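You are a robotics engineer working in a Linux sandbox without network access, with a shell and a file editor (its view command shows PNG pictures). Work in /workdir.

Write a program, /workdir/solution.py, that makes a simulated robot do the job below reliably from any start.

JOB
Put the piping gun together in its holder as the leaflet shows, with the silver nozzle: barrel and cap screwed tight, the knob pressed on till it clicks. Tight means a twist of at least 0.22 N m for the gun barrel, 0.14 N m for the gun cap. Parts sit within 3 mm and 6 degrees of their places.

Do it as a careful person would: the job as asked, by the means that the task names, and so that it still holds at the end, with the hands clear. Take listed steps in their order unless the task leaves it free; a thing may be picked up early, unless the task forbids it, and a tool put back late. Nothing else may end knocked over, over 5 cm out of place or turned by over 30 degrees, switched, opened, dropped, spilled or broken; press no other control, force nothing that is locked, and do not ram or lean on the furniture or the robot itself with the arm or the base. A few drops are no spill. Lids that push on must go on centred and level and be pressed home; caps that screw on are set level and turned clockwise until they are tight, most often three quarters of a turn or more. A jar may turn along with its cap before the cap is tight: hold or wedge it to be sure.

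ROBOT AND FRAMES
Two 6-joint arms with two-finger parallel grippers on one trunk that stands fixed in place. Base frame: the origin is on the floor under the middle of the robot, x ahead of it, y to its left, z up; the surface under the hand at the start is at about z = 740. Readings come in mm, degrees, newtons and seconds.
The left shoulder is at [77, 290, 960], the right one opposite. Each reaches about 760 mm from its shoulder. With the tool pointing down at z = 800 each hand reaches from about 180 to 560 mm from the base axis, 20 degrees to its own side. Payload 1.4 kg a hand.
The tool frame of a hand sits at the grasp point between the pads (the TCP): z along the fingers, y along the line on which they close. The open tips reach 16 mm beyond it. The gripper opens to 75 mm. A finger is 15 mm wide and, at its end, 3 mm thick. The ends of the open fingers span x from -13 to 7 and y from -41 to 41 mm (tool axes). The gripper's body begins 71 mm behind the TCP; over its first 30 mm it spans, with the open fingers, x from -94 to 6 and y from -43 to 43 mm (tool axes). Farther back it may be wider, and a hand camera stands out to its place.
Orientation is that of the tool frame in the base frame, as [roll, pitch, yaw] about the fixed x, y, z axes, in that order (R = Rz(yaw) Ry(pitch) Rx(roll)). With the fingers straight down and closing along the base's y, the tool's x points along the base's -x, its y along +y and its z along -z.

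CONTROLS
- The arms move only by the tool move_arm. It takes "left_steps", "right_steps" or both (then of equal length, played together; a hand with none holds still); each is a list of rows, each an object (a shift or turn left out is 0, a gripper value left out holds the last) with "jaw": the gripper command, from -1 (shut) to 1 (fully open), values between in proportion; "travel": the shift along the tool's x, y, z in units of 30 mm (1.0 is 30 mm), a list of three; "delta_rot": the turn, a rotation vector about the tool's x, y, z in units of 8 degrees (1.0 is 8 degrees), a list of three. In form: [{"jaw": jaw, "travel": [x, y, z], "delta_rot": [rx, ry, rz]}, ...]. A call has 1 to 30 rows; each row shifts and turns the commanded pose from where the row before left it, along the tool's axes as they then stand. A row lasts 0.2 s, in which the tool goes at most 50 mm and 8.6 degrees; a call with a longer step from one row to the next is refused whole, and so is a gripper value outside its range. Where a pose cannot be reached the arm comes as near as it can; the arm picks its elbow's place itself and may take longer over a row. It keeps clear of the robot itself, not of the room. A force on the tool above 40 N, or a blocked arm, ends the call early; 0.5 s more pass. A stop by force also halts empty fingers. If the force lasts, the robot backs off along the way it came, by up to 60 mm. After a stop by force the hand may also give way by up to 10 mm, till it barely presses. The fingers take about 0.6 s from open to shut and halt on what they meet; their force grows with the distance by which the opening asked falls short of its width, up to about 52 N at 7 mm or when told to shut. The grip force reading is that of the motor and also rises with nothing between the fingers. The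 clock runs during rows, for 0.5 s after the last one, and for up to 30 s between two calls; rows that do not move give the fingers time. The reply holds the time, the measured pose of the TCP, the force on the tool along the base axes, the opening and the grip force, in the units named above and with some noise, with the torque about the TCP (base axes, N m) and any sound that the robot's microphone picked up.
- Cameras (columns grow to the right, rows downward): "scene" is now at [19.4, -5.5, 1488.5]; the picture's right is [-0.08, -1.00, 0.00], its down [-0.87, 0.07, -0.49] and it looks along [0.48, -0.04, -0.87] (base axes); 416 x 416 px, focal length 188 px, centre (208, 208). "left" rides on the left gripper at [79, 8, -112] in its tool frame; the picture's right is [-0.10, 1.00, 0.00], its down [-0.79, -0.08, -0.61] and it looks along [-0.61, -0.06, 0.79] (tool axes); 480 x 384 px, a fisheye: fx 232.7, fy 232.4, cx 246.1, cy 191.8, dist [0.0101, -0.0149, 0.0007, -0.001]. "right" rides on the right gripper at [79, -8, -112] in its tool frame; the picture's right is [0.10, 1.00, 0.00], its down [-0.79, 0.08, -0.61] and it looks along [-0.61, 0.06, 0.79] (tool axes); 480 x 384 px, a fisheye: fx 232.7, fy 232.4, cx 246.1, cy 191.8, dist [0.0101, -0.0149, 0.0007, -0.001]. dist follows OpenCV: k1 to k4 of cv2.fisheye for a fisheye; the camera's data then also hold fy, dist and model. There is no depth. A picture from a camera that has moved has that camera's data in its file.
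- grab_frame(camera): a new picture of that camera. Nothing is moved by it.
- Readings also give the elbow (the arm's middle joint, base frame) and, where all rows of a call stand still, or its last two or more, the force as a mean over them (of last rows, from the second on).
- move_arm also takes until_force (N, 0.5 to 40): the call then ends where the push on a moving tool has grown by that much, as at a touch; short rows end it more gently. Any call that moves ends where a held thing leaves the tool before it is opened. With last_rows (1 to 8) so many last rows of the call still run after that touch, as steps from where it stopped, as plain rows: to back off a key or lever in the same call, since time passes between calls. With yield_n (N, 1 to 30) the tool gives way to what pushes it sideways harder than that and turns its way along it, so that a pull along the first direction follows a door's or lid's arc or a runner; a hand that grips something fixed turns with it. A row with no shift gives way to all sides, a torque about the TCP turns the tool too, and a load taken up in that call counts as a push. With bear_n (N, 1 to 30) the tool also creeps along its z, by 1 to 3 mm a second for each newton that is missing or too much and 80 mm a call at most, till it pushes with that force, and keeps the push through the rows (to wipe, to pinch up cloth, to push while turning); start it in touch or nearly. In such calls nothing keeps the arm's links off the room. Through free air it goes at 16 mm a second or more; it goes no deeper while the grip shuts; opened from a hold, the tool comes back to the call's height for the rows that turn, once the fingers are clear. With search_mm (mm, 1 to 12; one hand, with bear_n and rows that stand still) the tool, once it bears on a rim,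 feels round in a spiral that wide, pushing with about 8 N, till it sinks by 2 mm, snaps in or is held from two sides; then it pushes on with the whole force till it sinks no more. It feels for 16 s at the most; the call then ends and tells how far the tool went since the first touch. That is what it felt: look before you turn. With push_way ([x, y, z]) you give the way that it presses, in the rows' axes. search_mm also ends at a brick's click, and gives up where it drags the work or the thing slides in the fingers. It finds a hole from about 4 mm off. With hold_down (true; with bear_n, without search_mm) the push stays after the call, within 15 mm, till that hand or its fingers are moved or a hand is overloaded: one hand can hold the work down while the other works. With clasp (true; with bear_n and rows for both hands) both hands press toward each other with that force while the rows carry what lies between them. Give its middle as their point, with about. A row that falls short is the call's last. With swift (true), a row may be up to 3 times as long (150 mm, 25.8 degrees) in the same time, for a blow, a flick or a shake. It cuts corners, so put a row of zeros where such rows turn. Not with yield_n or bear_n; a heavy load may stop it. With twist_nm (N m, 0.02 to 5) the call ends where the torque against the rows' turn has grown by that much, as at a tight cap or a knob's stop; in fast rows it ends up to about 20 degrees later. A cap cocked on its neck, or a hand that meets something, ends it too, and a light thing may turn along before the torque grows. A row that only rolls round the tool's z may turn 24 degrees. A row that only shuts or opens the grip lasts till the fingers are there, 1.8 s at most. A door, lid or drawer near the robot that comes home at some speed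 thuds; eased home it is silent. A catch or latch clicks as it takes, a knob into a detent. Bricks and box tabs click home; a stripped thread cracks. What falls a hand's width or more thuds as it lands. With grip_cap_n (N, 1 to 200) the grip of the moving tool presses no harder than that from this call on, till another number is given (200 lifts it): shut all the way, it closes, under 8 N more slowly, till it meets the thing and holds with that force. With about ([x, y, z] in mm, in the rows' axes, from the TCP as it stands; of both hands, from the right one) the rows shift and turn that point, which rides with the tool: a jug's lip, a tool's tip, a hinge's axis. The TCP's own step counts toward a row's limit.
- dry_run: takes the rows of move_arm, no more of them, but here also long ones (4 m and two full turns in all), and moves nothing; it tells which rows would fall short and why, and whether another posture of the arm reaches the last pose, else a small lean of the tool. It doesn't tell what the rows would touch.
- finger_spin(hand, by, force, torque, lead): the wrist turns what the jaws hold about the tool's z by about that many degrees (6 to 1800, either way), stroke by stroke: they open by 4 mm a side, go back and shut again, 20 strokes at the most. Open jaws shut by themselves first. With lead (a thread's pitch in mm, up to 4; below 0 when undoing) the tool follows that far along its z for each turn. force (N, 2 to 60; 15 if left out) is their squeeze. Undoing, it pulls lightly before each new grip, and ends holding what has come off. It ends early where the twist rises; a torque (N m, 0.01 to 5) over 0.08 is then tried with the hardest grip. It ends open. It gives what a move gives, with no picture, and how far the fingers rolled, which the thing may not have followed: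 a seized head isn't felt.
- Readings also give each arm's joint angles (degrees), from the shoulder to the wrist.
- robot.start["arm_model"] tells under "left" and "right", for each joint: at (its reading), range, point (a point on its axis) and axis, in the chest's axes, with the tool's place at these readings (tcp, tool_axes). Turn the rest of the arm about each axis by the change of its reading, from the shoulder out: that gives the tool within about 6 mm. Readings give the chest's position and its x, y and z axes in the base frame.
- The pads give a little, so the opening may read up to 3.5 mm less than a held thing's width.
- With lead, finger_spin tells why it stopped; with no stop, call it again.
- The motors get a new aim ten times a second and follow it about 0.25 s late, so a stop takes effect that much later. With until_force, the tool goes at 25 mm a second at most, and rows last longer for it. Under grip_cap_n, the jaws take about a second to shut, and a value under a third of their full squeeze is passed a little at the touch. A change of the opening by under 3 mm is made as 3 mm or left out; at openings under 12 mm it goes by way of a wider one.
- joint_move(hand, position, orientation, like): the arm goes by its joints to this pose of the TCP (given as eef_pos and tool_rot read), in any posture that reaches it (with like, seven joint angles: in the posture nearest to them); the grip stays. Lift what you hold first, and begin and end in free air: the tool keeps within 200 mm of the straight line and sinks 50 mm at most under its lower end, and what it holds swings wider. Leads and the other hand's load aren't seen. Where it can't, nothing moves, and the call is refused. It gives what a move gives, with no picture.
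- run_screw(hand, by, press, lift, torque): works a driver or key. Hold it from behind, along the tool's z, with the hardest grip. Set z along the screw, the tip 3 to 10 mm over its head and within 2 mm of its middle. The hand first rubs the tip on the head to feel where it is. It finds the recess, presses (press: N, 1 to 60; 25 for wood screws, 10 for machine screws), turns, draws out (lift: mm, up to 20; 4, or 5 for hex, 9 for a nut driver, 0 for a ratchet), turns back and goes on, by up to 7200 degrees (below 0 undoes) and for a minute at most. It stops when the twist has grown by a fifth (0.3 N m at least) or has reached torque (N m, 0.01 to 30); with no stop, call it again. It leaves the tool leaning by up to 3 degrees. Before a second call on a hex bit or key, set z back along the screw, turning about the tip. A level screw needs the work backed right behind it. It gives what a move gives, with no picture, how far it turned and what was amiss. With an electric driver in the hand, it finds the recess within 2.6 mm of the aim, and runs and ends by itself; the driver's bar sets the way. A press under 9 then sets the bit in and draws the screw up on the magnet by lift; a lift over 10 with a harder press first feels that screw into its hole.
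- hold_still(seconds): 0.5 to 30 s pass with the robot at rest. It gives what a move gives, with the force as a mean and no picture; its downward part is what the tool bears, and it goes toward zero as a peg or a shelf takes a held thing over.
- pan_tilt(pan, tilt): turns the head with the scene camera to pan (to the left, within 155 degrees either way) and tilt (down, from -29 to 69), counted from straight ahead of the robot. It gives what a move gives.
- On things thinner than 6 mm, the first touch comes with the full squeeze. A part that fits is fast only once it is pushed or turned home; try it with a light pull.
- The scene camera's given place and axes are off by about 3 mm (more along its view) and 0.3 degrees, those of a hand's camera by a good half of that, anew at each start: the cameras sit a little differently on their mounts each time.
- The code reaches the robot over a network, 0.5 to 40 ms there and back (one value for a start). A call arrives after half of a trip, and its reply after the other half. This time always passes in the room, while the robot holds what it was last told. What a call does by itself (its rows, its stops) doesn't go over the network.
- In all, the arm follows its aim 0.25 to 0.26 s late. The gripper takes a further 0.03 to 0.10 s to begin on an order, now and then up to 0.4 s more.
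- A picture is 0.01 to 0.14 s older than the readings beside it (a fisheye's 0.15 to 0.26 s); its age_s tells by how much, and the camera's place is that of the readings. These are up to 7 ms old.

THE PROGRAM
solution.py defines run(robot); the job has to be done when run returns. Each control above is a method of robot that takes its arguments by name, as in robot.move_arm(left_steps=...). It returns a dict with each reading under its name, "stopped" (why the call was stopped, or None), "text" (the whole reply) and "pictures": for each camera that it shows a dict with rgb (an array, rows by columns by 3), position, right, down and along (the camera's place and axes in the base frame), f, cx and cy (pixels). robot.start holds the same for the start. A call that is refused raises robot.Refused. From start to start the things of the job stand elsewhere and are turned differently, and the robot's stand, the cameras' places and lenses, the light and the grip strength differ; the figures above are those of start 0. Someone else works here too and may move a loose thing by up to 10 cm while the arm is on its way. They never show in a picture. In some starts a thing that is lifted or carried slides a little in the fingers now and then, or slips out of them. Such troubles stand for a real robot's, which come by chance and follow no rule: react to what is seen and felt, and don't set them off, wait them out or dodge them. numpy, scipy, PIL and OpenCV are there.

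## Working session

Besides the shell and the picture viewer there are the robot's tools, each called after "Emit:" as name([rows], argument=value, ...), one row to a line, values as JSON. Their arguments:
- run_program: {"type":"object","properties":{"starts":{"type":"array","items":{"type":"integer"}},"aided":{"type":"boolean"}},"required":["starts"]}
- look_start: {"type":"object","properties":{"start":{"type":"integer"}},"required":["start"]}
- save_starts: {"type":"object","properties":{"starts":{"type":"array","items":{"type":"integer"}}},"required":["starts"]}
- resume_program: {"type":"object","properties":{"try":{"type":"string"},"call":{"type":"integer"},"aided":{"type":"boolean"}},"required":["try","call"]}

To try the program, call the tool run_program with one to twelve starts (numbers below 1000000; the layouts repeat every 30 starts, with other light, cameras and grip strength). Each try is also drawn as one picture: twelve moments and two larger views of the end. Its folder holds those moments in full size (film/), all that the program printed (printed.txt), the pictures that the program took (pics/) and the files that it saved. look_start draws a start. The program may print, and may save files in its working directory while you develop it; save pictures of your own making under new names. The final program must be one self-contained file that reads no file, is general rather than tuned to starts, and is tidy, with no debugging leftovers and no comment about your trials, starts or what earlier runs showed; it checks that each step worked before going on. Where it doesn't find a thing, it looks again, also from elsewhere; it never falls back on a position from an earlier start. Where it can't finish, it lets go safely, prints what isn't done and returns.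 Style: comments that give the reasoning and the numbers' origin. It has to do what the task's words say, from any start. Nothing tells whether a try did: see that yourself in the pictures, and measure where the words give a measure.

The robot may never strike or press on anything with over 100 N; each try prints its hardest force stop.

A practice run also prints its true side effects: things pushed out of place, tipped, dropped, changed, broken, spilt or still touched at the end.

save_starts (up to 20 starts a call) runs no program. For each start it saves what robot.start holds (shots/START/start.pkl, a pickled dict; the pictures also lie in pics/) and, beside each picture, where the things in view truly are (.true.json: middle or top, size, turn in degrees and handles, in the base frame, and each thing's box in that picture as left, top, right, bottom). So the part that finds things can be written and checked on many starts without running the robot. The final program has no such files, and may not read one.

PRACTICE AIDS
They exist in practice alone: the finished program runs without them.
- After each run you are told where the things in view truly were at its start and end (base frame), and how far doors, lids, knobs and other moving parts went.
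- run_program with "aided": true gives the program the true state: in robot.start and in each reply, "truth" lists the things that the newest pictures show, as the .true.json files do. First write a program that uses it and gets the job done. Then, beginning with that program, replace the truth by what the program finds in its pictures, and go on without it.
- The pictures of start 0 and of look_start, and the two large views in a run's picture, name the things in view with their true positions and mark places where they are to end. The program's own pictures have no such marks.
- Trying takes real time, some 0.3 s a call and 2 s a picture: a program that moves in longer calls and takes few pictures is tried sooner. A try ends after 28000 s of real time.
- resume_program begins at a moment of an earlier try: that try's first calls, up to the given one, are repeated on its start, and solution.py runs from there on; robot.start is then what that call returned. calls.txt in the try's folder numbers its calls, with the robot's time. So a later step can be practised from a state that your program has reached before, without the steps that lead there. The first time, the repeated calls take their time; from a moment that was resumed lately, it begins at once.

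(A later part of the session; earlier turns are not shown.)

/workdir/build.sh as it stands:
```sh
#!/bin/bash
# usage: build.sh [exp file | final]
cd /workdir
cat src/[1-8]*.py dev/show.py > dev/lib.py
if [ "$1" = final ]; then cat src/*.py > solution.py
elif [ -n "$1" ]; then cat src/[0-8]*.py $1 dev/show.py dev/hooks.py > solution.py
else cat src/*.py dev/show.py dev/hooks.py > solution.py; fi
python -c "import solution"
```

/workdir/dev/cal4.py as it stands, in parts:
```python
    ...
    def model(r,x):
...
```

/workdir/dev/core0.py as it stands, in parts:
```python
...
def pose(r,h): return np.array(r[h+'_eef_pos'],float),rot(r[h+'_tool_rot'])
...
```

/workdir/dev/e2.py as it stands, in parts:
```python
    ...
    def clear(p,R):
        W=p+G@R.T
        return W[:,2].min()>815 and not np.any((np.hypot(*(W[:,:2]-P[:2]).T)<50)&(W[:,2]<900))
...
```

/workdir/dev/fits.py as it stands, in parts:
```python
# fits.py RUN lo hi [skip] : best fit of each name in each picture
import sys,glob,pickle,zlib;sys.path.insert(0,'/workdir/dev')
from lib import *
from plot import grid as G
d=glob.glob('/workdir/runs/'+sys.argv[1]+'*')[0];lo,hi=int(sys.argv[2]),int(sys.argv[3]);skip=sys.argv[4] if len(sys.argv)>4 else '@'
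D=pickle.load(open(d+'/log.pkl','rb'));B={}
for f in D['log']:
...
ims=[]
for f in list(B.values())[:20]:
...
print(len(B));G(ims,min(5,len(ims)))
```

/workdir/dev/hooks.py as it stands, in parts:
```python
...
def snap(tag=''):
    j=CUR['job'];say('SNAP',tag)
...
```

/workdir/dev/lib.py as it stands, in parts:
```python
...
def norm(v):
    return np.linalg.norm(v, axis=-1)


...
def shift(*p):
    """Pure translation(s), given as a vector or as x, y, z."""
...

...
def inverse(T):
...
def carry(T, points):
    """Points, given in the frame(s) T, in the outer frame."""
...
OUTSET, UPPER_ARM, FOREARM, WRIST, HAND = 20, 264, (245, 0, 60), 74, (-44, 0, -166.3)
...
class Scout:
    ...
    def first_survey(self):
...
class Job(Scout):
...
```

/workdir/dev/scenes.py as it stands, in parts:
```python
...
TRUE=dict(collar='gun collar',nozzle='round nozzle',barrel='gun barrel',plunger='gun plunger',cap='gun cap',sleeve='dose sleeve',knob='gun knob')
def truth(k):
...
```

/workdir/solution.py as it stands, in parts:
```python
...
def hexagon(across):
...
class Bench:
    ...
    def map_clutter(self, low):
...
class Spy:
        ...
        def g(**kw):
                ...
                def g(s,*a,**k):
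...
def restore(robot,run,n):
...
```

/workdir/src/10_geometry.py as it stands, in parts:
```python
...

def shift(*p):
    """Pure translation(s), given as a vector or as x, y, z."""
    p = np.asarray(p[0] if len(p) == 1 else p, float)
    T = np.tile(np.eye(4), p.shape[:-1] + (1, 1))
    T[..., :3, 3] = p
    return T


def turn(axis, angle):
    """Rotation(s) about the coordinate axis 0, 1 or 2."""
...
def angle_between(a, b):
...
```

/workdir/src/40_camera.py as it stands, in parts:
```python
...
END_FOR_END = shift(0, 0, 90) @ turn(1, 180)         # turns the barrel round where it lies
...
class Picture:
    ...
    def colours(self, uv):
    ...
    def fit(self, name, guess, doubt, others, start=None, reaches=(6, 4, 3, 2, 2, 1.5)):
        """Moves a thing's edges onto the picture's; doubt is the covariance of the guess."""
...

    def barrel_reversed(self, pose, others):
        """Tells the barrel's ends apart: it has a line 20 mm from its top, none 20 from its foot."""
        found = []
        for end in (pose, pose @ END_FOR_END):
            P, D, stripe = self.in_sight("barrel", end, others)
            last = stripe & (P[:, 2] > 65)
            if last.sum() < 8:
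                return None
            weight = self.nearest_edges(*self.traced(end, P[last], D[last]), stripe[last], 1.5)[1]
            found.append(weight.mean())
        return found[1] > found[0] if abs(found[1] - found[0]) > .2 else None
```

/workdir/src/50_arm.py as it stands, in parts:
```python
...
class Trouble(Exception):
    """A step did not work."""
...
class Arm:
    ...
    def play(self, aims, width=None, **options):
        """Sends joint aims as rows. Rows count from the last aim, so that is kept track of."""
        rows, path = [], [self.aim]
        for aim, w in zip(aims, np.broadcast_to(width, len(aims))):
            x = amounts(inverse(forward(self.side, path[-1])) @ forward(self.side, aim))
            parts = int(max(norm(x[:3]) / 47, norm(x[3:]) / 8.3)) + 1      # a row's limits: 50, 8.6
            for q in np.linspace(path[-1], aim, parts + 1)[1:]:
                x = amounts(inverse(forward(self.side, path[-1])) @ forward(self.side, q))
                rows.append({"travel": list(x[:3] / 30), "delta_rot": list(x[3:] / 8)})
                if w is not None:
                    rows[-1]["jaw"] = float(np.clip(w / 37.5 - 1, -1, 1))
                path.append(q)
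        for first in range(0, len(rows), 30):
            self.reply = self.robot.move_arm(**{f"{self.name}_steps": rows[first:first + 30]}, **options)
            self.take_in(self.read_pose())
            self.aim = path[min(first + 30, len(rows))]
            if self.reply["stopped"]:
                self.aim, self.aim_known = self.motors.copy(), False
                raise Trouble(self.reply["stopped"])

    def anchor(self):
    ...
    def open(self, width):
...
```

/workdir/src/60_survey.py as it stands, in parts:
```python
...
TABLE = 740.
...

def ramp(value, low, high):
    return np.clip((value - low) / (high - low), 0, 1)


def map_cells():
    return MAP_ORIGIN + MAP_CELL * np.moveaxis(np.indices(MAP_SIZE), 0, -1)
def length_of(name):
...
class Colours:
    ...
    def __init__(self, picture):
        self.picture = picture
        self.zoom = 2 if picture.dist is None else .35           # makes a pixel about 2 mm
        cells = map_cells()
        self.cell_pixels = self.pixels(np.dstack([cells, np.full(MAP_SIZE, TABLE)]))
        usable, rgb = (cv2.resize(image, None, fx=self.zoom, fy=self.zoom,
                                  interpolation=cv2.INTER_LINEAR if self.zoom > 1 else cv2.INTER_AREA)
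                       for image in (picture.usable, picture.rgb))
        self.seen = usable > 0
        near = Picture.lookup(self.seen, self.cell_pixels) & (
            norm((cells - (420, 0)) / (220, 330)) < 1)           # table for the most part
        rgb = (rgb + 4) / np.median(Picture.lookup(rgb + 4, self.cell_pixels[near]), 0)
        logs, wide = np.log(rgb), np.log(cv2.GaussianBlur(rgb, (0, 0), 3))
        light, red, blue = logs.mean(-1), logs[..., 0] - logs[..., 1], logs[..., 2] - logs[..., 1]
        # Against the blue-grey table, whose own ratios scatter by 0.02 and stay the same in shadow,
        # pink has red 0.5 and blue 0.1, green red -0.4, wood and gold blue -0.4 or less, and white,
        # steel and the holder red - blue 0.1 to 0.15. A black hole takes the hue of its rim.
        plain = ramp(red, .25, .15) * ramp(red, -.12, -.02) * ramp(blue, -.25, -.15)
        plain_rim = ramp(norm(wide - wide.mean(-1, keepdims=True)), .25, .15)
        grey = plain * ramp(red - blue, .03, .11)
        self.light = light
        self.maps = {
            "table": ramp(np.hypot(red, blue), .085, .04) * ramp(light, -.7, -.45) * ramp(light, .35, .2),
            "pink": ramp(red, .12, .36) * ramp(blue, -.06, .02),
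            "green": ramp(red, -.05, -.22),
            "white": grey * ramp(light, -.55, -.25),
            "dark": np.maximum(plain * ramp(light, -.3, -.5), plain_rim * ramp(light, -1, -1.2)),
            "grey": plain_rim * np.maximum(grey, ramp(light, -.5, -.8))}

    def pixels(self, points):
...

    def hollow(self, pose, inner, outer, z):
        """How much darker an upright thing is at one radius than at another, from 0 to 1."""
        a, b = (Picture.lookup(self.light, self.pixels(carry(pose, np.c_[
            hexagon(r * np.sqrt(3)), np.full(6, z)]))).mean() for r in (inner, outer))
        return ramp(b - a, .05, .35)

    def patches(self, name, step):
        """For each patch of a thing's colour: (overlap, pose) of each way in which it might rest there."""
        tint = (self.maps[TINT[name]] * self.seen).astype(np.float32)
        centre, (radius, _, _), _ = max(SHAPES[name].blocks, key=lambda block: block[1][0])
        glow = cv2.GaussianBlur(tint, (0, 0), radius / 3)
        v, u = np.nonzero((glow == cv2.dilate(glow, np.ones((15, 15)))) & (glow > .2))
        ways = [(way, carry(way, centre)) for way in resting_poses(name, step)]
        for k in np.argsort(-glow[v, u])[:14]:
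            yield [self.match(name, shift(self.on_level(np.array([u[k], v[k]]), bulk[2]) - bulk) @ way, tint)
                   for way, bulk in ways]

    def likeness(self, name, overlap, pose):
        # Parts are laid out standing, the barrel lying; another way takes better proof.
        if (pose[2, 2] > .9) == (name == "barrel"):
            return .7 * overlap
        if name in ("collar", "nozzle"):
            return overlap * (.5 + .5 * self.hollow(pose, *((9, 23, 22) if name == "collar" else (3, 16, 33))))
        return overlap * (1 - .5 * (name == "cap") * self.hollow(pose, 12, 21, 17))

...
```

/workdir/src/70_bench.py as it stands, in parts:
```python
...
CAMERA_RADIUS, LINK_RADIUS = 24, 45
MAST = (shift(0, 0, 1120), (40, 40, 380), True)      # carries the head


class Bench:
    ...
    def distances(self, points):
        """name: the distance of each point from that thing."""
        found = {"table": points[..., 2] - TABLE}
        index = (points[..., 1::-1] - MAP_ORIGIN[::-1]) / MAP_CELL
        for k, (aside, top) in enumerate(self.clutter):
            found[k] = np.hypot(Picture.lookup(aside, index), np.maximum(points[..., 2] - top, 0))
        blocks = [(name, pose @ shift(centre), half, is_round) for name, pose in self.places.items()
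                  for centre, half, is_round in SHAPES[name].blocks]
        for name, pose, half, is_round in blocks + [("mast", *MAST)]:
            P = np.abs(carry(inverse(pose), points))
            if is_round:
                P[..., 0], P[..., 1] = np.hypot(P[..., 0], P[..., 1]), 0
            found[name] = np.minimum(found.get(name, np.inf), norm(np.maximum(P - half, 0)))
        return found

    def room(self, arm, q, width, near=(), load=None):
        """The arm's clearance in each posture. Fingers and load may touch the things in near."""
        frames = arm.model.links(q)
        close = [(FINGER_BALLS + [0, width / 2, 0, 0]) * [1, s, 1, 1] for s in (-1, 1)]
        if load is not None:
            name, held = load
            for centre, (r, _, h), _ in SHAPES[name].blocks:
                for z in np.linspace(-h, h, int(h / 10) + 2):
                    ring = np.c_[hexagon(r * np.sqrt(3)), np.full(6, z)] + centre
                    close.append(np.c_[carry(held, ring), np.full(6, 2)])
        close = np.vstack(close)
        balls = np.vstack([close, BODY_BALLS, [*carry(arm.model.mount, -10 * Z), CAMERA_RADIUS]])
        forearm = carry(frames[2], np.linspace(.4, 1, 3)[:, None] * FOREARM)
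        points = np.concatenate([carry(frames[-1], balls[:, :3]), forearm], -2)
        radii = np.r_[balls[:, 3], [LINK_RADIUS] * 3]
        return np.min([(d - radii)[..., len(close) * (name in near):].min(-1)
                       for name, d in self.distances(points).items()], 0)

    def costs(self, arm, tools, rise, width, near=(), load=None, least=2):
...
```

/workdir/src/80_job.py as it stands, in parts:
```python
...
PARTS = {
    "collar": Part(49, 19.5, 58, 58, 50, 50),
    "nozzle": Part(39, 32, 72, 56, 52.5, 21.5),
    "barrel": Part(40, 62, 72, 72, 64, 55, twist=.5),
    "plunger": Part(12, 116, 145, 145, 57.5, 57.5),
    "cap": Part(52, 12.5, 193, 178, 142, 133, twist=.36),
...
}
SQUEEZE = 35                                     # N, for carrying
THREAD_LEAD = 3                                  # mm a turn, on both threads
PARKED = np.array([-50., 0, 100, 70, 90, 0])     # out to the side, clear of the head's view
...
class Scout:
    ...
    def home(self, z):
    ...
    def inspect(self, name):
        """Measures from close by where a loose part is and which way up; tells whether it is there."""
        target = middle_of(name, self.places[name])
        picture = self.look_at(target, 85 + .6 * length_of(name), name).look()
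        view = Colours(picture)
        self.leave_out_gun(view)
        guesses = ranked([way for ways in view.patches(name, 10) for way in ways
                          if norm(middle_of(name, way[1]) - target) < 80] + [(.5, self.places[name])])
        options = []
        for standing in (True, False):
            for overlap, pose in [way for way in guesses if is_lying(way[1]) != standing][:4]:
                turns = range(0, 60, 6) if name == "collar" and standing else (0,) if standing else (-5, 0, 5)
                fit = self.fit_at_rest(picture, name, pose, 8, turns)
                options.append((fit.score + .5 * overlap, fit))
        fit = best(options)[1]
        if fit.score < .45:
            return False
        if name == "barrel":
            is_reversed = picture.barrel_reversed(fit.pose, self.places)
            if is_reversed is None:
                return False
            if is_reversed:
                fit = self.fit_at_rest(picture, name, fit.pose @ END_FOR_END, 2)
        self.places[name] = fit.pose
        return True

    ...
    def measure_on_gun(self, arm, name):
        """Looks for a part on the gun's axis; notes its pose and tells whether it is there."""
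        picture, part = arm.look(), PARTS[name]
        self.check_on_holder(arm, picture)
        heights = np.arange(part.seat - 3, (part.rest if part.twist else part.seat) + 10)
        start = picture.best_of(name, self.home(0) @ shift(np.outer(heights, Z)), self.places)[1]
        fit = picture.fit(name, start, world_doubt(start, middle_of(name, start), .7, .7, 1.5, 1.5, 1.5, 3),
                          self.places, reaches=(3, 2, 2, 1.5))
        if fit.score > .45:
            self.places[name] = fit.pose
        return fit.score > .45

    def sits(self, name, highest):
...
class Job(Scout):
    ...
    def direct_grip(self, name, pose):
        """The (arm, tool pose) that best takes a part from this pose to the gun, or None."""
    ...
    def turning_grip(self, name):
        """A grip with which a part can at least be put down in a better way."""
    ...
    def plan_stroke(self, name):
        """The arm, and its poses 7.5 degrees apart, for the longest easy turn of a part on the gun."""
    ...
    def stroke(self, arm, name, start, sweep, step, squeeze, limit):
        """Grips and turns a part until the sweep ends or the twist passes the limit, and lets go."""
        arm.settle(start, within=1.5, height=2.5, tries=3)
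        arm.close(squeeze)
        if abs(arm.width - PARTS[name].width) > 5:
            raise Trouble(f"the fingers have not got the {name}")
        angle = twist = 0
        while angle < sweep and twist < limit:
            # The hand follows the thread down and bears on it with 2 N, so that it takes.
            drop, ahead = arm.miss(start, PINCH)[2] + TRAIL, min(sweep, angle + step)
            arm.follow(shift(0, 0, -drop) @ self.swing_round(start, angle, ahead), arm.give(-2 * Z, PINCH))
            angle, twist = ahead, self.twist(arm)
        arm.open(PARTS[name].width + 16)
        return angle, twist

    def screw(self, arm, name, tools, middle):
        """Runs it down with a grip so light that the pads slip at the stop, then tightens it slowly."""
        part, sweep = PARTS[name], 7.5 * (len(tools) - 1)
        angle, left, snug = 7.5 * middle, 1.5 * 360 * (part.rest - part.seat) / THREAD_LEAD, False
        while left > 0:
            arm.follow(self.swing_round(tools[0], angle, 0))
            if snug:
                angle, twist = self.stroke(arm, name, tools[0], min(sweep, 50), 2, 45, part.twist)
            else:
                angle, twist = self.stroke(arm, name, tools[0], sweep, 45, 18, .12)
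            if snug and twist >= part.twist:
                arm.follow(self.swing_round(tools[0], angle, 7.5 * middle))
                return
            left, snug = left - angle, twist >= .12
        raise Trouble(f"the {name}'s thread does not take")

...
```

View /workdir/v/a.png

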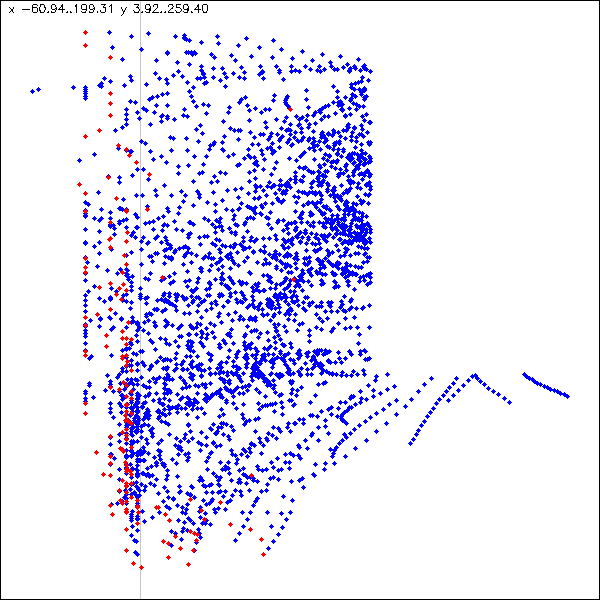

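```bash
cd /workdir && python - <<'E'
import re
p='src/70_bench.py';s=open(p).read()
s=s.replace('''MAST = (shift(0, 0, 1120), (40, 40, 380), True)      # carries the head
''','''# The robot's own body, as far as dry_run keeps the hand off it: the head's mast, the plinth on
# which the arms stand, and the radius about an arm's upper link.
BODY = [("mast", shift(0, 0, 1120), (40, 40, 380), True),
        ("plinth", shift(0, 0, 440), (168, 600, 445), False)]
UPPER_ARM_RADIUS = 52
''')
s=s.replace('''blocks + [("mast", *MAST)]''','''blocks + BODY''')
s=s.replace('''        return np.min([(d - radii)[..., len(close) * (name in near):].min(-1)
                       for name, d in self.distances(points).items()], 0)
''','''        own = carry(inverse(frames[1]) @ frames[-1], balls[:, :3])
        own[..., 2] -= np.clip(own[..., 2], 0, UPPER_ARM)
        return np.min([(norm(own) - balls[:, 3]).min(-1) - UPPER_ARM_RADIUS]
                      + [(d - radii)[..., len(close) * (name in near):].min(-1)
                         for name, d in self.distances(points).items()], 0)
''')
open(p,'w').write(s)
p='src/50_arm.py';s=open(p).read()
s=s.replace('''            if self.reply["stopped"]:
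                self.aim, self.aim_known = self.motors.copy(), False
                raise Trouble(self.reply["stopped"])
''','''            stop = self.reply["stopped"] or next((key for key in self.reply if "out of reach" in key), None)
            if stop:
                self.aim, self.aim_known = self.motors.copy(), False
                raise Trouble(stop)
''')
open(p,'w').write(s)
E
./build.sh; python dev/fits.py 021_start2 150 262 holder; cp v/a.png v/b.png; cat dev/scenes.py | head -40
```

```text
4
import pickle,json,glob,numpy as np
TRUE=dict(collar='gun collar',nozzle='round nozzle',barrel='gun barrel',plunger='gun plunger',cap='gun cap',sleeve='dose sleeve',knob='gun knob')
def truth(k):
    T={}
    for f in glob.glob(f'/workdir/shots/{k%30}/pics/*.true.json'):
        for t in json.load(open(f))['things']:T[t['name']]=t
    return T
def scenes():
    for f in sorted(glob.glob('/workdir/runs/*/scene.pkl')):
        k=int(f.split('start')[1].split('/')[0]);yield k,pickle.load(open(f,'rb'))[0],truth(k)
```

View /workdir/v/b.png

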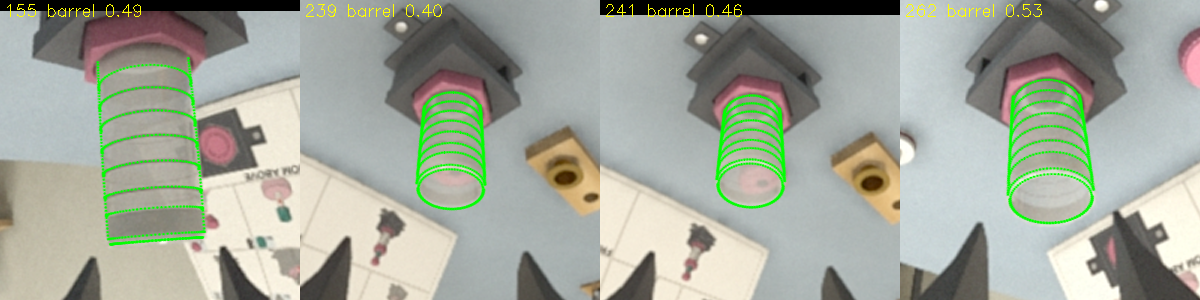

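```bash
cd /workdir && python - <<'E'
p='src/60_survey.py';s=open(p).read()
a=s.index('    def hollow(');b=s.index('    def patches(')
s=s[:a]+s[b:]
s=s.replace('        self.light = light\n','')
s=s.replace('self.hollow(','self.picture.hollow(')
s=s.replace('''def ramp(value, low, high):
    return np.clip((value - low) / (high - low), 0, 1)


''','')
open(p,'w').write(s)
p='src/10_geometry.py';s=open(p).read()
s=s.replace('''def shift(*p):''','''def ramp(value, low, high):
    return np.clip((value - low) / (high - low), 0, 1)


def shift(*p):''')
open(p,'w').write(s)
p='src/40_camera.py';s=open(p).read()
s=s.replace('''    def barrel_reversed(''','''    def hollow(self, pose, inner, outer, z):
        """How much darker a thing's face at z is at one radius than at another, from 0 to 1."""
        rings = np.array([np.c_[hexagon(r * np.sqrt(3)), np.full(6, z)] for r in (inner, outer)])
        a, b = np.log(np.abs(self.colours(self.pixels(carry(pose, rings)))) + 4).mean((1, 2))
        return ramp(b - a, .05, .35)

    def barrel_reversed(''')
open(p,'w').write(s)
p='src/80_job.py';s=open(p).read()
s=s.replace('''SQUEEZE = 35 ''','''# Parts that are open at one end: a radius inside that mouth, one on its rim, and whether it faces up.
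MOUTHS = {"collar": (18, 24.5, True), "cap": (17, 23.5, False), "knob": (2, 9, False)}
SQUEEZE = 35 ''')
s=s.replace('''                options.append((fit.score + .5 * overlap, fit))
''','''                merit = fit.score + .5 * overlap
                if standing and name in MOUTHS:              # the outline hardly tells the ends apart
                    inner, outer, mouth_up = MOUTHS[name]
                    upright = fit.pose[2, 2] > 0
                    hollow = picture.hollow(fit.pose, inner, outer, length_of(name) * upright)
                    merit -= .4 * abs(hollow - (upright == mouth_up))
                options.append((merit, fit))
''')
s=s.replace('''        if fit.score > .45:
            self.places[name] = fit.pose
        return fit.score > .45
''','''        there = fit.score > (.3 if name == "barrel" else .45)      # the barrel is see-through
        if there:
            self.places[name] = fit.pose
        return there
''')
s=s.replace('''        while angle < sweep and twist < limit:''','''        while angle < sweep and twist < limit:''')
s=s.replace("tools[0], sweep, 45, 18, .12)","tools[0], sweep, 15, 18, .12)")
open(p,'w').write(s)
E
./build.sh
cat > dev/t_feas.py <<'E'
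import sys;sys.path.insert(0,'/workdir/dev');sys.path.insert(0,'/workdir')
import solution as S
from solution import *
from scenes import truth
S.say=lambda *a:None
import glob
j=restore(None,'021_start0',34);P0=dict(j.places)
j.bench.clutter=[]
for a in j.arms:a.model.state[:]=0;a.q=PARKED.copy()
for k in range(30):
    T=truth(k);b=np.array(T['nozzle block']['centre']) if 'nozzle block' in T else None
    if b is None:print(k,'no block');continue
    j.places.clear();j.done=[];j.places['holder']=shift(b[0]+10,b[1]-190,TABLE)
    cells=map_cells();low=(np.abs(cells-b[:2])<(32,68)).all(-1);j.bench.tall=(cells[...,0]>b[0]+180)&(np.abs(cells[...,1]-b[1]+190+50)<170)|(cells[...,1]>b[1]+260)&(cells[...,0]>b[0]+150);j.bench.map_clutter(low)
    for n in PARTS:
        t=T.get(TRUE[n])
        if t is None:continue
        c=t['centre']
        j.places[n]=shift(c[0],c[1],TABLE+20)@turn(2,t['yaw']+90)@turn(1,90)@shift(0,0,-45) if n=='barrel' else shift(c[0],c[1],TABLE)@turn(2,t['yaw']+30)
    out=[]
    for n in PARTS:
        if n in j.places:
            ways=[j.places[n]]+([j.places[n]@END_FOR_END] if n=='barrel' else [])
            for w in ways:
                j.places[n]=w;g=j.direct_grip(n,w)
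                if g:out.append('%s%s%d'%(n[:3],g[0].name[0].upper(),angle_between(g[1][:3,2],-w[:3,2])))
                else:
                    try:j.turning_grip(n);out.append(n[:3]+'-TURN')
                    except Trouble:out.append(n[:3]+'-NONE%s'%w[:2,3].round())
        else:out.append(n[:3]+'?')
        if n in('barrel','cap','knob'):
            try:a,t,m=j.plan_stroke(n);out.append('(%s%d)'%(a.name[0],7.5*(len(t)-1)))
            except Trouble:out.append('(NOSTROKE)')
        j.places[n]=j.home(PARTS[n].seat);j.done.append(n)
    print(k,' '.join(out),flush=True)
E
time python dev/t_feas.py
```

```text
0 colL20 noz-NONE[599.   1.] barL70 barR90 (l180) pluR30 capR20 (l180) sleR20 knoR30 (l150)
1 col-TURN nozR40 barR60 barR60 (l180) pluL20 capR20 (l180) sleL20 knoL20 (l180)
2 colR20 nozL20 barL80 barL45 (l150) pluR40 capL30 (l150) sleR30 knoR30 (l135)
3 colL20 nozL20 barL55 bar-NONE[489. 124.] (l180) pluR30 capR20 (l180) sleL40 knoL20 (l180)
4 colL20 nozL20 barR60 barR80 (l180) pluL50 capR30 (l180) sleL30 knoR30 (l165)
5 colL20 nozL20 barL65 barR80 (l180) pluL40 capR40 (l180) sleR20 knoL40 (l180)
6 colL20 nozR50 barL55 bar-NONE[526. -14.] (l180) pluR30 capR20 (l180) sleR30 knoL20 (l150)
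7 colR30 nozR10 bar-TURN barL90 (r180) plu-NONE[546. -50.] capR20 (r180) sleR40 kno-NONE[ 562. -248.] (r180)
8 colR20 nozR20 bar-NONE[490. -42.] barR55 (r180) pluR20 capR10 (r180) sleR20 knoR20 (r180)
9 colL20 nozL20 barL90 barR80 (l180) pluL50 capR30 (l180) sleL20 knoL20 (l165)
10 colR20 nozR20 barL55 bar-TURN (r180) pluR30 capL50 (r180) sleR10 knoR40 (r165)
11 colL20 nozL20 barR65 bar-TURN (l180) pluR30 capR50 (l180) sleR20 knoR20 (l150)
12 colL10 nozL20 barL70 barL70 (l180) pluR30 capL40 (l180) sleL20 knoR30 (l165)
13 colR20 nozR20 barR65 bar-NONE[565. -61.] (r180) pluR30 capR20 (r180) sleR20 knoR20 (r150)
14 colL20 nozL20 barL80 barL60 (l180) pluR40 capL20 (l180) sleL20 knoL20 (l180)
15 colL30 nozL20 barL80 barL80 (l180) pluR30 capR20 (l180) sleR30 knoL40 (l150)
16 colL20 nozL20 barL90 barL50 (l180) plu-NONE[663. 113.] capL30 (l180) sleR40 knoL20 (l150)
17 colR20 nozR20 barL80 bar-TURN (r180) pluR30 capL30 (r165) sleR50 knoR30 (r150)
18 colL20 nozL20 bar-TURN barL65 (l180) pluL50 capL20 (l180) sleR30 knoL20 (l180)
19 colL20 nozL20 barR45 bar-TURN (r180) pluR30 capR30 (r180) sleR20 knoR20 (r165)
20 colR30 nozR20 bar-TURN barR50 (r180) plu-NONE[554.   8.] capR20 (r180) sleR10 knoR40 (r180)
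21 colL30 nozR20 bar-TURN barR55 (r180) pluR20 capR20 (r180) sleR30 knoR20 (r180)
22 colL20 nozL20 bar-TURN barR45 (l180) pluR30 capR20 (l180) sleR20 knoR20 (l165)
23 colL20 nozL20 bar-TURN barL65 (r180) pluR20 capR20 (r180) sleR40 knoR20 (r180)
24 colL20 nozL20 barL60 barL80 (l180) pluL30 capL30 (l180) sleL20 knoL40 (l150)
25 colR30 nozL20 barL70 barL80 (l180) pluR30 capR20 (l180) sleR30 knoL50 (l165)
26 colL40 nozL20 bar-TURN barR45 (r180) pluR30 capR20 (r180) sleR20 knoR20 (r165)
27 colR40 nozR10 bar-NONE[523. -62.] barR65 (r180) pluR30 capR20 (r180) sleR50 knoR20 (r165)
28 colR20 nozL20 barR55 bar-TURN (r180) pluR20 capR20 (r180) sleR20 knoR20 (r180)
29 colL45 nozL10 bar-TURN barL65 (l180) pluL20 capL20 (l180) sle-NONE[559. 140.] knoR40 (l180)
real	0m21.535s
user	0m21.669s
sys	0m0.060s
```

```bash
cd /workdir && cat > exp/e31.py <<'E'


def run(robot):
    job=Job(robot);job.first_survey();pickle.dump([CUR['pic']],open('scene.pkl','wb'));snap()
E
./build.sh exp/e31.py; ls runs/*/scene.pkl | wc -l; cat dev/t_survey.py
```

```text
12
import sys,pickle,time;sys.path.insert(0,'dev')
from lib import *
from scenes import *
from mont import mont
np.set_printoptions(precision=2,suppress=True,linewidth=200)
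ims=[]
for k,d,T in scenes():
    t0=time.time();p=Picture(d);C=Colours(p);top,cov=C.table_top()
    tall=ndimage.binary_dilation(cv2.morphologyEx(cov.astype('u1'),cv2.MORPH_OPEN,np.ones((33,33),'u1')),iterations=4)&cov
    C.keep_to(top&~tall)
    H=C.candidates('holder');f=p.fit('holder',H[0][1],spread(3,3,1,.3,.3,6),{},reaches=(1.5,1.5,1.5));e=f.pose[:3,3]-T['nozzle block']['centre']-[10,-190,-10]
    s='%d H %.2f/%.2f %s %.1f |'%(k,H[0][0],H[1][0] if len(H)>1 else 0,e.round(),wrap(heading(f.pose[:3,0]),180))
    C.seen&=~C.outline('holder',f.pose,3);A=C.assign(TRUE,f.pose)
    for n in TRUE:
        c=A.get(n)
        s+=' %s %.2f/%.2f e%.0f z%.0f'%(n[:3],c[0][0],c[1][0] if len(c)>1 else 0,norm((middle_of(n,c[0][1])-T[TRUE[n]]['centre'])[:2]),c[0][1][2,2]) if c else ' %s NONE'%n
    print(s,round(time.time()-t0,1));ims.append(np.dstack([cov,top,tall])[::-1,::-1].astype('u1')*200)
mont(ims,'v/a.png',4)
```

Emit:
run_program(starts=[42,43,44,45,46,47,48,49,50], aided=true)

```text
start 42: the program ran to its end; ended at 11 s after 6 calls; force stops 0; side effects: none; picture: runs/023_start42/film.png
truly, at the start (base frame, mm): gun collar middle [298.0, 280.0, 752.0], turned -179.0 degrees; round nozzle middle [523.0, 332.0, 757.0], turned 36.0 degrees; gun plunger middle [315.0, -278.0, 807.0], turned -164.0 degrees; dose sleeve middle [484.0, -53.0, 751.0], turned -48.0 degrees; gun barrel middle [302.0, 60.0, 760.0], turned 152.0 degrees; gun cap middle [564.0, 89.0, 749.0], turned 85.0 degrees; gun knob middle [384.0, -219.0, 752.0], turned 55.0 degrees; star nozzle middle [425.0, 204.0, 762.0], turned -90.0 degrees; nozzle block middle [425.0, 240.0, 750.0], turned -90.0 degrees
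truly, at the end (base frame, mm): gun collar middle [298.0, 280.0, 752.0], turned -179.0 degrees; round nozzle middle [523.0, 332.0, 757.0], turned 36.0 degrees; gun plunger middle [315.0, -278.0, 807.0], turned -164.0 degrees; dose sleeve middle [484.0, -53.0, 751.0], turned -48.0 degrees; gun barrel middle [302.0, 60.0, 760.0], turned 152.0 degrees; gun cap middle [564.0, 89.0, 749.0], turned 85.0 degrees; gun knob middle [384.0, -219.0, 752.0], turned 55.0 degrees; mill crank middle [340.0, 540.0, 749.0], turned 0.0 degrees; thumb nut middle [330.0, 625.0, 748.0], turned -90.0 degrees; thumb nut middle [330.0, 685.0, 748.0], turned -90.0 degrees; long shaft roller middle [453.0, 582.0, 770.0], turned 16.0 degrees; roller rest middle [495.0, 605.0, 747.0], turned -90.0 degrees; short shaft roller middle [537.0, 605.0, 770.0], turned 1.0 degrees; nozzle block middle [425.0, 240.0, 750.0], turned -90.0 degrees; star nozzle middle [425.0, 204.0, 762.0], turned -90.0 degrees
[0 0] > first_survey
[6 10] SNAP 
[6 10] cpu 2.17

start 43: the program ran to its end; ended at 11 s after 6 calls; force stops 0; side effects: none; picture: runs/023_start43/film.png
truly, at the start (base frame, mm): gun collar middle [344.0, 32.0, 752.0], turned -52.0 degrees; round nozzle middle [398.0, -136.0, 757.0], turned 73.0 degrees; gun plunger middle [562.0, -162.0, 807.0], turned 94.0 degrees; dose sleeve middle [357.0, -320.0, 751.0], turned -156.0 degrees; gun barrel middle [606.0, -42.0, 760.0], turned 115.0 degrees; gun cap middle [361.0, -225.0, 749.0], turned -83.0 degrees; gun knob middle [514.0, -367.0, 752.0], turned -158.0 degrees; star nozzle middle [475.0, 54.0, 762.0], turned -90.0 degrees; nozzle block middle [475.0, 90.0, 750.0], turned -90.0 degrees
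truly, at the end (base frame, mm): gun collar middle [344.0, 32.0, 752.0], turned -52.0 degrees; round nozzle middle [398.0, -136.0, 757.0], turned 73.0 degrees; gun plunger middle [562.0, -162.0, 807.0], turned 94.0 degrees; dose sleeve middle [357.0, -320.0, 751.0], turned -156.0 degrees; gun barrel middle [606.0, -42.0, 760.0], turned 115.0 degrees; gun cap middle [361.0, -225.0, 749.0], turned -83.0 degrees; gun knob middle [514.0, -367.0, 752.0], turned -158.0 degrees; thumb nut middle [380.0, 535.0, 748.0], turned -90.0 degrees; thumb nut middle [380.0, 475.0, 748.0], turned -90.0 degrees; mill crank middle [390.0, 390.0, 749.0], turned 0.0 degrees; long shaft roller middle [503.0, 432.0, 770.0], turned 16.0 degrees; roller rest middle [545.0, 455.0, 747.0], turned -90.0 degrees; short shaft roller middle [587.0, 455.0, 770.0], turned 1.0 degrees; flour drawer middle [415.0, 820.0, 761.0], turned -90.0 degrees
[0 0] > first_survey
[6 11] SNAP 
[6 11] cpu 2.00

start 44: the program ran to its end; ended at 10 s after 6 calls; force stops 0; side effects: none; picture: runs/023_start44/film.png
truly, at the start (base frame, mm): gun collar middle [530.0, 132.0, 752.0], turned 42.0 degrees; round nozzle middle [282.0, 131.0, 757.0], turned -57.0 degrees; gun plunger middle [435.0, -183.0, 807.0], turned 116.0 degrees; dose sleeve middle [386.0, -16.0, 751.0], turned 99.0 degrees; gun barrel middle [260.0, 242.0, 760.0], turned 146.0 degrees; gun cap middle [518.0, 6.0, 749.0], turned 82.0 degrees; gun knob middle [310.0, -145.0, 752.0], turned -140.0 degrees; star nozzle middle [425.0, 254.0, 762.0], turned -90.0 degrees; nozzle block middle [425.0, 290.0, 750.0], turned -90.0 degrees; mill crank middle [340.0, 590.0, 749.0], turned 0.0 degrees
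truly, at the end (base frame, mm): gun collar middle [530.0, 132.0, 752.0], turned 42.0 degrees; round nozzle middle [282.0, 131.0, 757.0], turned -57.0 degrees; gun plunger middle [435.0, -183.0, 807.0], turned 116.0 degrees; dose sleeve middle [386.0, -16.0, 751.0], turned 99.0 degrees; gun barrel middle [260.0, 242.0, 760.0], turned 146.0 degrees; gun cap middle [518.0, 6.0, 749.0], turned 82.0 degrees; gun knob middle [310.0, -145.0, 752.0], turned -140.0 degrees; mill crank middle [340.0, 590.0, 749.0], turned 0.0 degrees; thumb nut middle [330.0, 675.0, 748.0], turned -90.0 degrees; long shaft roller middle [453.0, 632.0, 770.0], turned 16.0 degrees; thumb nut middle [330.0, 735.0, 748.0], turned -90.0 degrees; nozzle block middle [425.0, 290.0, 750.0], turned -90.0 degrees; star nozzle middle [425.0, 254.0, 762.0], turned -90.0 degrees; roller rest middle [495.0, 655.0, 747.0], turned -90.0 degrees; short shaft roller middle [537.0, 655.0, 770.0], turned 1.0 degrees
[0 0] > first_survey
[6 10] SNAP 
[6 10] cpu 1.78

start 45: the program ran to its end; ended at 11 s after 6 calls; force stops 0; side effects: none; picture: runs/023_start45/film.png
truly, at the start (base frame, mm): gun collar middle [551.0, 130.0, 752.0], turned -82.0 degrees; round nozzle middle [265.0, 169.0, 757.0], turned 120.0 degrees; gun plunger middle [310.0, -233.0, 807.0], turned 127.0 degrees; dose sleeve middle [406.0, -80.0, 751.0], turned -153.0 degrees; gun barrel middle [302.0, 1.0, 760.0], turned 103.0 degrees; gun cap middle [420.0, -167.0, 749.0], turned -13.0 degrees; gun knob middle [574.0, 49.0, 752.0], turned -155.0 degrees; star nozzle middle [425.0, 154.0, 762.0], turned -90.0 degrees; nozzle block middle [425.0, 190.0, 750.0], turned -90.0 degrees; mill crank middle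 [340.0, 490.0, 749.0], turned 0.0 degrees
truly, at the end (base frame, mm): gun collar middle [551.0, 130.0, 752.0], turned -82.0 degrees; round nozzle middle [265.0, 169.0, 757.0], turned 120.0 degrees; gun plunger middle [310.0, -233.0, 807.0], turned 127.0 degrees; dose sleeve middle [406.0, -80.0, 751.0], turned -153.0 degrees; gun barrel middle [302.0, 1.0, 760.0], turned 103.0 degrees; gun cap middle [420.0, -167.0, 749.0], turned -13.0 degrees; gun knob middle [574.0, 49.0, 752.0], turned -155.0 degrees; thumb nut middle [330.0, 575.0, 748.0], turned -90.0 degrees; mill crank middle [340.0, 490.0, 749.0], turned 0.0 degrees; thumb nut middle [330.0, 635.0, 748.0], turned -90.0 degrees; long shaft roller middle [453.0, 532.0, 770.0], turned 16.0 degrees; roller rest middle [495.0, 555.0, 747.0], turned -90.0 degrees; short shaft roller middle [537.0, 555.0, 770.0], turned 1.0 degrees
[0 0] > first_survey
[6 11] SNAP 
[6 11] cpu 2.01

start 46: the program ran to its end; ended at 11 s after 6 calls; force stops 0; side effects: none; picture: runs/023_start46/film.png
truly, at the start (base frame, mm): gun collar middle [571.0, 221.0, 752.0], turned -131.0 degrees; round nozzle middle [382.0, 175.0, 757.0], turned -63.0 degrees; gun plunger middle [663.0, 114.0, 807.0], turned 175.0 degrees; dose sleeve middle [461.0, -185.0, 751.0], turned -73.0 degrees; gun barrel middle [599.0, 382.0, 760.0], turned -143.0 degrees; gun cap middle [516.0, -58.0, 749.0], turned 26.0 degrees; gun knob middle [300.0, -84.0, 752.0], turned -160.0 degrees; star nozzle middle [475.0, 254.0, 762.0], turned -90.0 degrees; nozzle block middle [475.0, 290.0, 750.0], turned -90.0 degrees; mill crank middle [390.0, 590.0, 749.0], turned 0.0 degrees
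truly, at the end (base frame, mm): gun collar middle [571.0, 221.0, 752.0], turned -131.0 degrees; round nozzle middle [382.0, 175.0, 757.0], turned -63.0 degrees; gun plunger middle [663.0, 114.0, 807.0], turned 175.0 degrees; dose sleeve middle [461.0, -185.0, 751.0], turned -73.0 degrees; gun barrel middle [599.0, 382.0, 760.0], turned -143.0 degrees; gun cap middle [516.0, -58.0, 749.0], turned 26.0 degrees; gun knob middle [300.0, -84.0, 752.0], turned -160.0 degrees; mill crank middle [390.0, 590.0, 749.0], turned 0.0 degrees; thumb nut middle [380.0, 675.0, 748.0], turned -90.0 degrees; thumb nut middle [380.0, 735.0, 748.0], turned -90.0 degrees; long shaft roller middle [503.0, 632.0, 770.0], turned 16.0 degrees; nozzle block middle [475.0, 290.0, 750.0], turned -90.0 degrees; star nozzle middle [475.0, 254.0, 762.0], turned -90.0 degrees; roller rest middle [545.0, 655.0, 747.0], turned -90.0 degrees; short shaft roller middle [587.0, 655.0, 770.0], turned 1.0 degrees
[0 0] > first_survey
[6 10] SNAP 
[6 10] cpu 1.96

start 47: the program ran to its end; ended at 10 s after 6 calls; force stops 0; side effects: none; picture: runs/023_start47/film.png
truly, at the start (base frame, mm): gun collar middle [304.0, -31.0, 752.0], turned -68.0 degrees; round nozzle middle [334.0, -175.0, 757.0], turned 57.0 degrees; gun plunger middle [387.0, 42.0, 807.0], turned 100.0 degrees; dose sleeve middle [644.0, -176.0, 751.0], turned -103.0 degrees; gun barrel middle [607.0, 133.0, 760.0], turned 139.0 degrees; gun cap middle [587.0, 38.0, 749.0], turned 152.0 degrees; gun knob middle [389.0, -58.0, 752.0], turned -124.0 degrees; star nozzle middle [475.0, 104.0, 762.0], turned -90.0 degrees; nozzle block middle [475.0, 140.0, 750.0], turned -90.0 degrees; mill crank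 middle [390.0, 440.0, 749.0], turned 0.0 degrees
truly, at the end (base frame, mm): gun collar middle [304.0, -31.0, 752.0], turned -68.0 degrees; round nozzle middle [334.0, -175.0, 757.0], turned 57.0 degrees; gun plunger middle [387.0, 42.0, 807.0], turned 100.0 degrees; dose sleeve middle [644.0, -176.0, 751.0], turned -103.0 degrees; gun barrel middle [607.0, 133.0, 760.0], turned 139.0 degrees; gun cap middle [587.0, 38.0, 749.0], turned 152.0 degrees; gun knob middle [389.0, -58.0, 752.0], turned -124.0 degrees; thumb nut middle [380.0, 525.0, 748.0], turned -90.0 degrees; thumb nut middle [380.0, 585.0, 748.0], turned -90.0 degrees; mill crank middle [390.0, 440.0, 749.0], turned 0.0 degrees; long shaft roller middle [503.0, 482.0, 770.0], turned 16.0 degrees; roller rest middle [545.0, 505.0, 747.0], turned -90.0 degrees; short shaft roller middle [587.0, 505.0, 770.0], turned 1.0 degrees
[0 0] > first_survey
[6 10] SNAP 
[6 10] cpu 1.73

start 48: the program ran to its end; ended at 8 s after 6 calls; force stops 0; side effects: none; picture: runs/023_start48/film.png
truly, at the start (base frame, mm): gun collar middle [234.0, 246.0, 752.0], turned -124.0 degrees; round nozzle middle [391.0, -50.0, 757.0], turned -122.0 degrees; gun plunger middle [542.0, 196.0, 807.0], turned 133.0 degrees; dose sleeve middle [428.0, -193.0, 751.0], turned -7.0 degrees; gun barrel middle [509.0, 23.0, 760.0], turned -117.0 degrees; gun cap middle [458.0, 230.0, 749.0], turned -114.0 degrees; gun knob middle [266.0, 158.0, 752.0], turned 150.0 degrees; star nozzle middle [375.0, 254.0, 762.0], turned -90.0 degrees; nozzle block middle [375.0, 290.0, 750.0], turned -90.0 degrees; mill crank middle [290.0, 590.0, 749.0], turned 0.0 degrees
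truly, at the end (base frame, mm): gun collar middle [234.0, 246.0, 752.0], turned -124.0 degrees; round nozzle middle [391.0, -50.0, 757.0], turned -122.0 degrees; gun plunger middle [542.0, 196.0, 807.0], turned 133.0 degrees; dose sleeve middle [428.0, -193.0, 751.0], turned -7.0 degrees; gun barrel middle [509.0, 23.0, 760.0], turned -117.0 degrees; gun cap middle [458.0, 230.0, 749.0], turned -114.0 degrees; gun knob middle [266.0, 158.0, 752.0], turned 150.0 degrees; mill crank middle [290.0, 590.0, 749.0], turned 0.0 degrees; thumb nut middle [280.0, 675.0, 748.0], turned -90.0 degrees; long shaft roller middle [403.0, 632.0, 770.0], turned 16.0 degrees; thumb nut middle [280.0, 735.0, 748.0], turned -90.0 degrees; nozzle block middle [375.0, 290.0, 750.0], turned -90.0 degrees; roller rest middle [445.0, 655.0, 747.0], turned -90.0 degrees; star nozzle middle [375.0, 254.0, 762.0], turned -90.0 degrees; short shaft roller middle [487.0, 655.0, 770.0], turned 1.0 degrees
[0 0] > first_survey
[6 8] SNAP 
[6 8] cpu 2.04

start 49: the program ran to its end; ended at 10 s after 6 calls; force stops 0; side effects: none; picture: runs/023_start49/film.png
truly, at the start (base frame, mm): gun collar middle [297.0, 162.0, 752.0], turned -144.0 degrees; round nozzle middle [383.0, 240.0, 757.0], turned 153.0 degrees; gun plunger middle [462.0, -153.0, 807.0], turned -19.0 degrees; gun barrel middle [550.0, -161.0, 760.0], turned 129.0 degrees; gun cap middle [507.0, 48.0, 749.0], turned 98.0 degrees; gun knob middle [279.0, -114.0, 752.0], turned 17.0 degrees; star nozzle middle [425.0, 104.0, 762.0], turned -90.0 degrees; nozzle block middle [425.0, 140.0, 750.0], turned -90.0 degrees; mill crank middle [340.0, 440.0, 749.0], turned 0.0 degrees; leaflet middle [734.0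, 86.0, 873.0], turned -92.0 degrees
truly, at the end (base frame, mm): gun collar middle [297.0, 162.0, 752.0], turned -144.0 degrees; round nozzle middle [383.0, 240.0, 757.0], turned 153.0 degrees; gun plunger middle [462.0, -153.0, 807.0], turned -19.0 degrees; gun barrel middle [550.0, -161.0, 760.0], turned 129.0 degrees; gun cap middle [507.0, 48.0, 749.0], turned 98.0 degrees; gun knob middle [279.0, -114.0, 752.0], turned 17.0 degrees; thumb nut middle [330.0, 525.0, 748.0], turned -90.0 degrees; thumb nut middle [330.0, 585.0, 748.0], turned -90.0 degrees; mill crank middle [340.0, 440.0, 749.0], turned 0.0 degrees; long shaft roller middle [453.0, 482.0, 770.0], turned 16.0 degrees; roller rest middle [495.0, 505.0, 747.0], turned -90.0 degrees; short shaft roller middle [537.0, 505.0, 770.0], turned 1.0 degrees
[0 0] > first_survey
[6 10] SNAP 
[6 10] cpu 1.71

start 50: the program ran to its end; ended at 10 s after 6 calls; force stops 0; side effects: none; picture: runs/023_start50/film.png
truly, at the start (base frame, mm): gun collar middle [505.0, -72.0, 752.0], turned -76.0 degrees; round nozzle middle [375.0, -151.0, 757.0], turned 163.0 degrees; gun plunger middle [554.0, 8.0, 807.0], turned 157.0 degrees; dose sleeve middle [220.0, -321.0, 751.0], turned -158.0 degrees; gun barrel middle [242.0, -157.0, 760.0], turned 81.0 degrees; gun cap middle [365.0, -271.0, 749.0], turned 15.0 degrees; gun knob middle [299.0, -52.0, 752.0], turned 10.0 degrees; star nozzle middle [375.0, 104.0, 762.0], turned -90.0 degrees; nozzle block middle [375.0, 140.0, 750.0], turned -90.0 degrees; mill crank middle [290.0, 440.0, 749.0], turned 0.0 degrees
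truly, at the end (base frame, mm): gun collar middle [505.0, -72.0, 752.0], turned -76.0 degrees; round nozzle middle [375.0, -151.0, 757.0], turned 163.0 degrees; gun plunger middle [554.0, 8.0, 807.0], turned 157.0 degrees; dose sleeve middle [220.0, -321.0, 751.0], turned -158.0 degrees; gun barrel middle [242.0, -157.0, 760.0], turned 81.0 degrees; gun cap middle [365.0, -271.0, 749.0], turned 15.0 degrees; gun knob middle [299.0, -52.0, 752.0], turned 10.0 degrees; thumb nut middle [280.0, 525.0, 748.0], turned -90.0 degrees; thumb nut middle [280.0, 585.0, 748.0], turned -90.0 degrees; mill crank middle [290.0, 440.0, 749.0], turned 0.0 degrees; long shaft roller middle [403.0, 482.0, 770.0], turned 16.0 degrees; roller rest middle [445.0, 505.0, 747.0], turned -90.0 degrees; short shaft roller middle [487.0, 505.0, 770.0], turned 1.0 degrees; flour drawer middle [315.0, 870.0, 761.0], turned -90.0 degrees
[0 0] > first_survey
[6 10] SNAP 
[6 10] cpu 2.07
```

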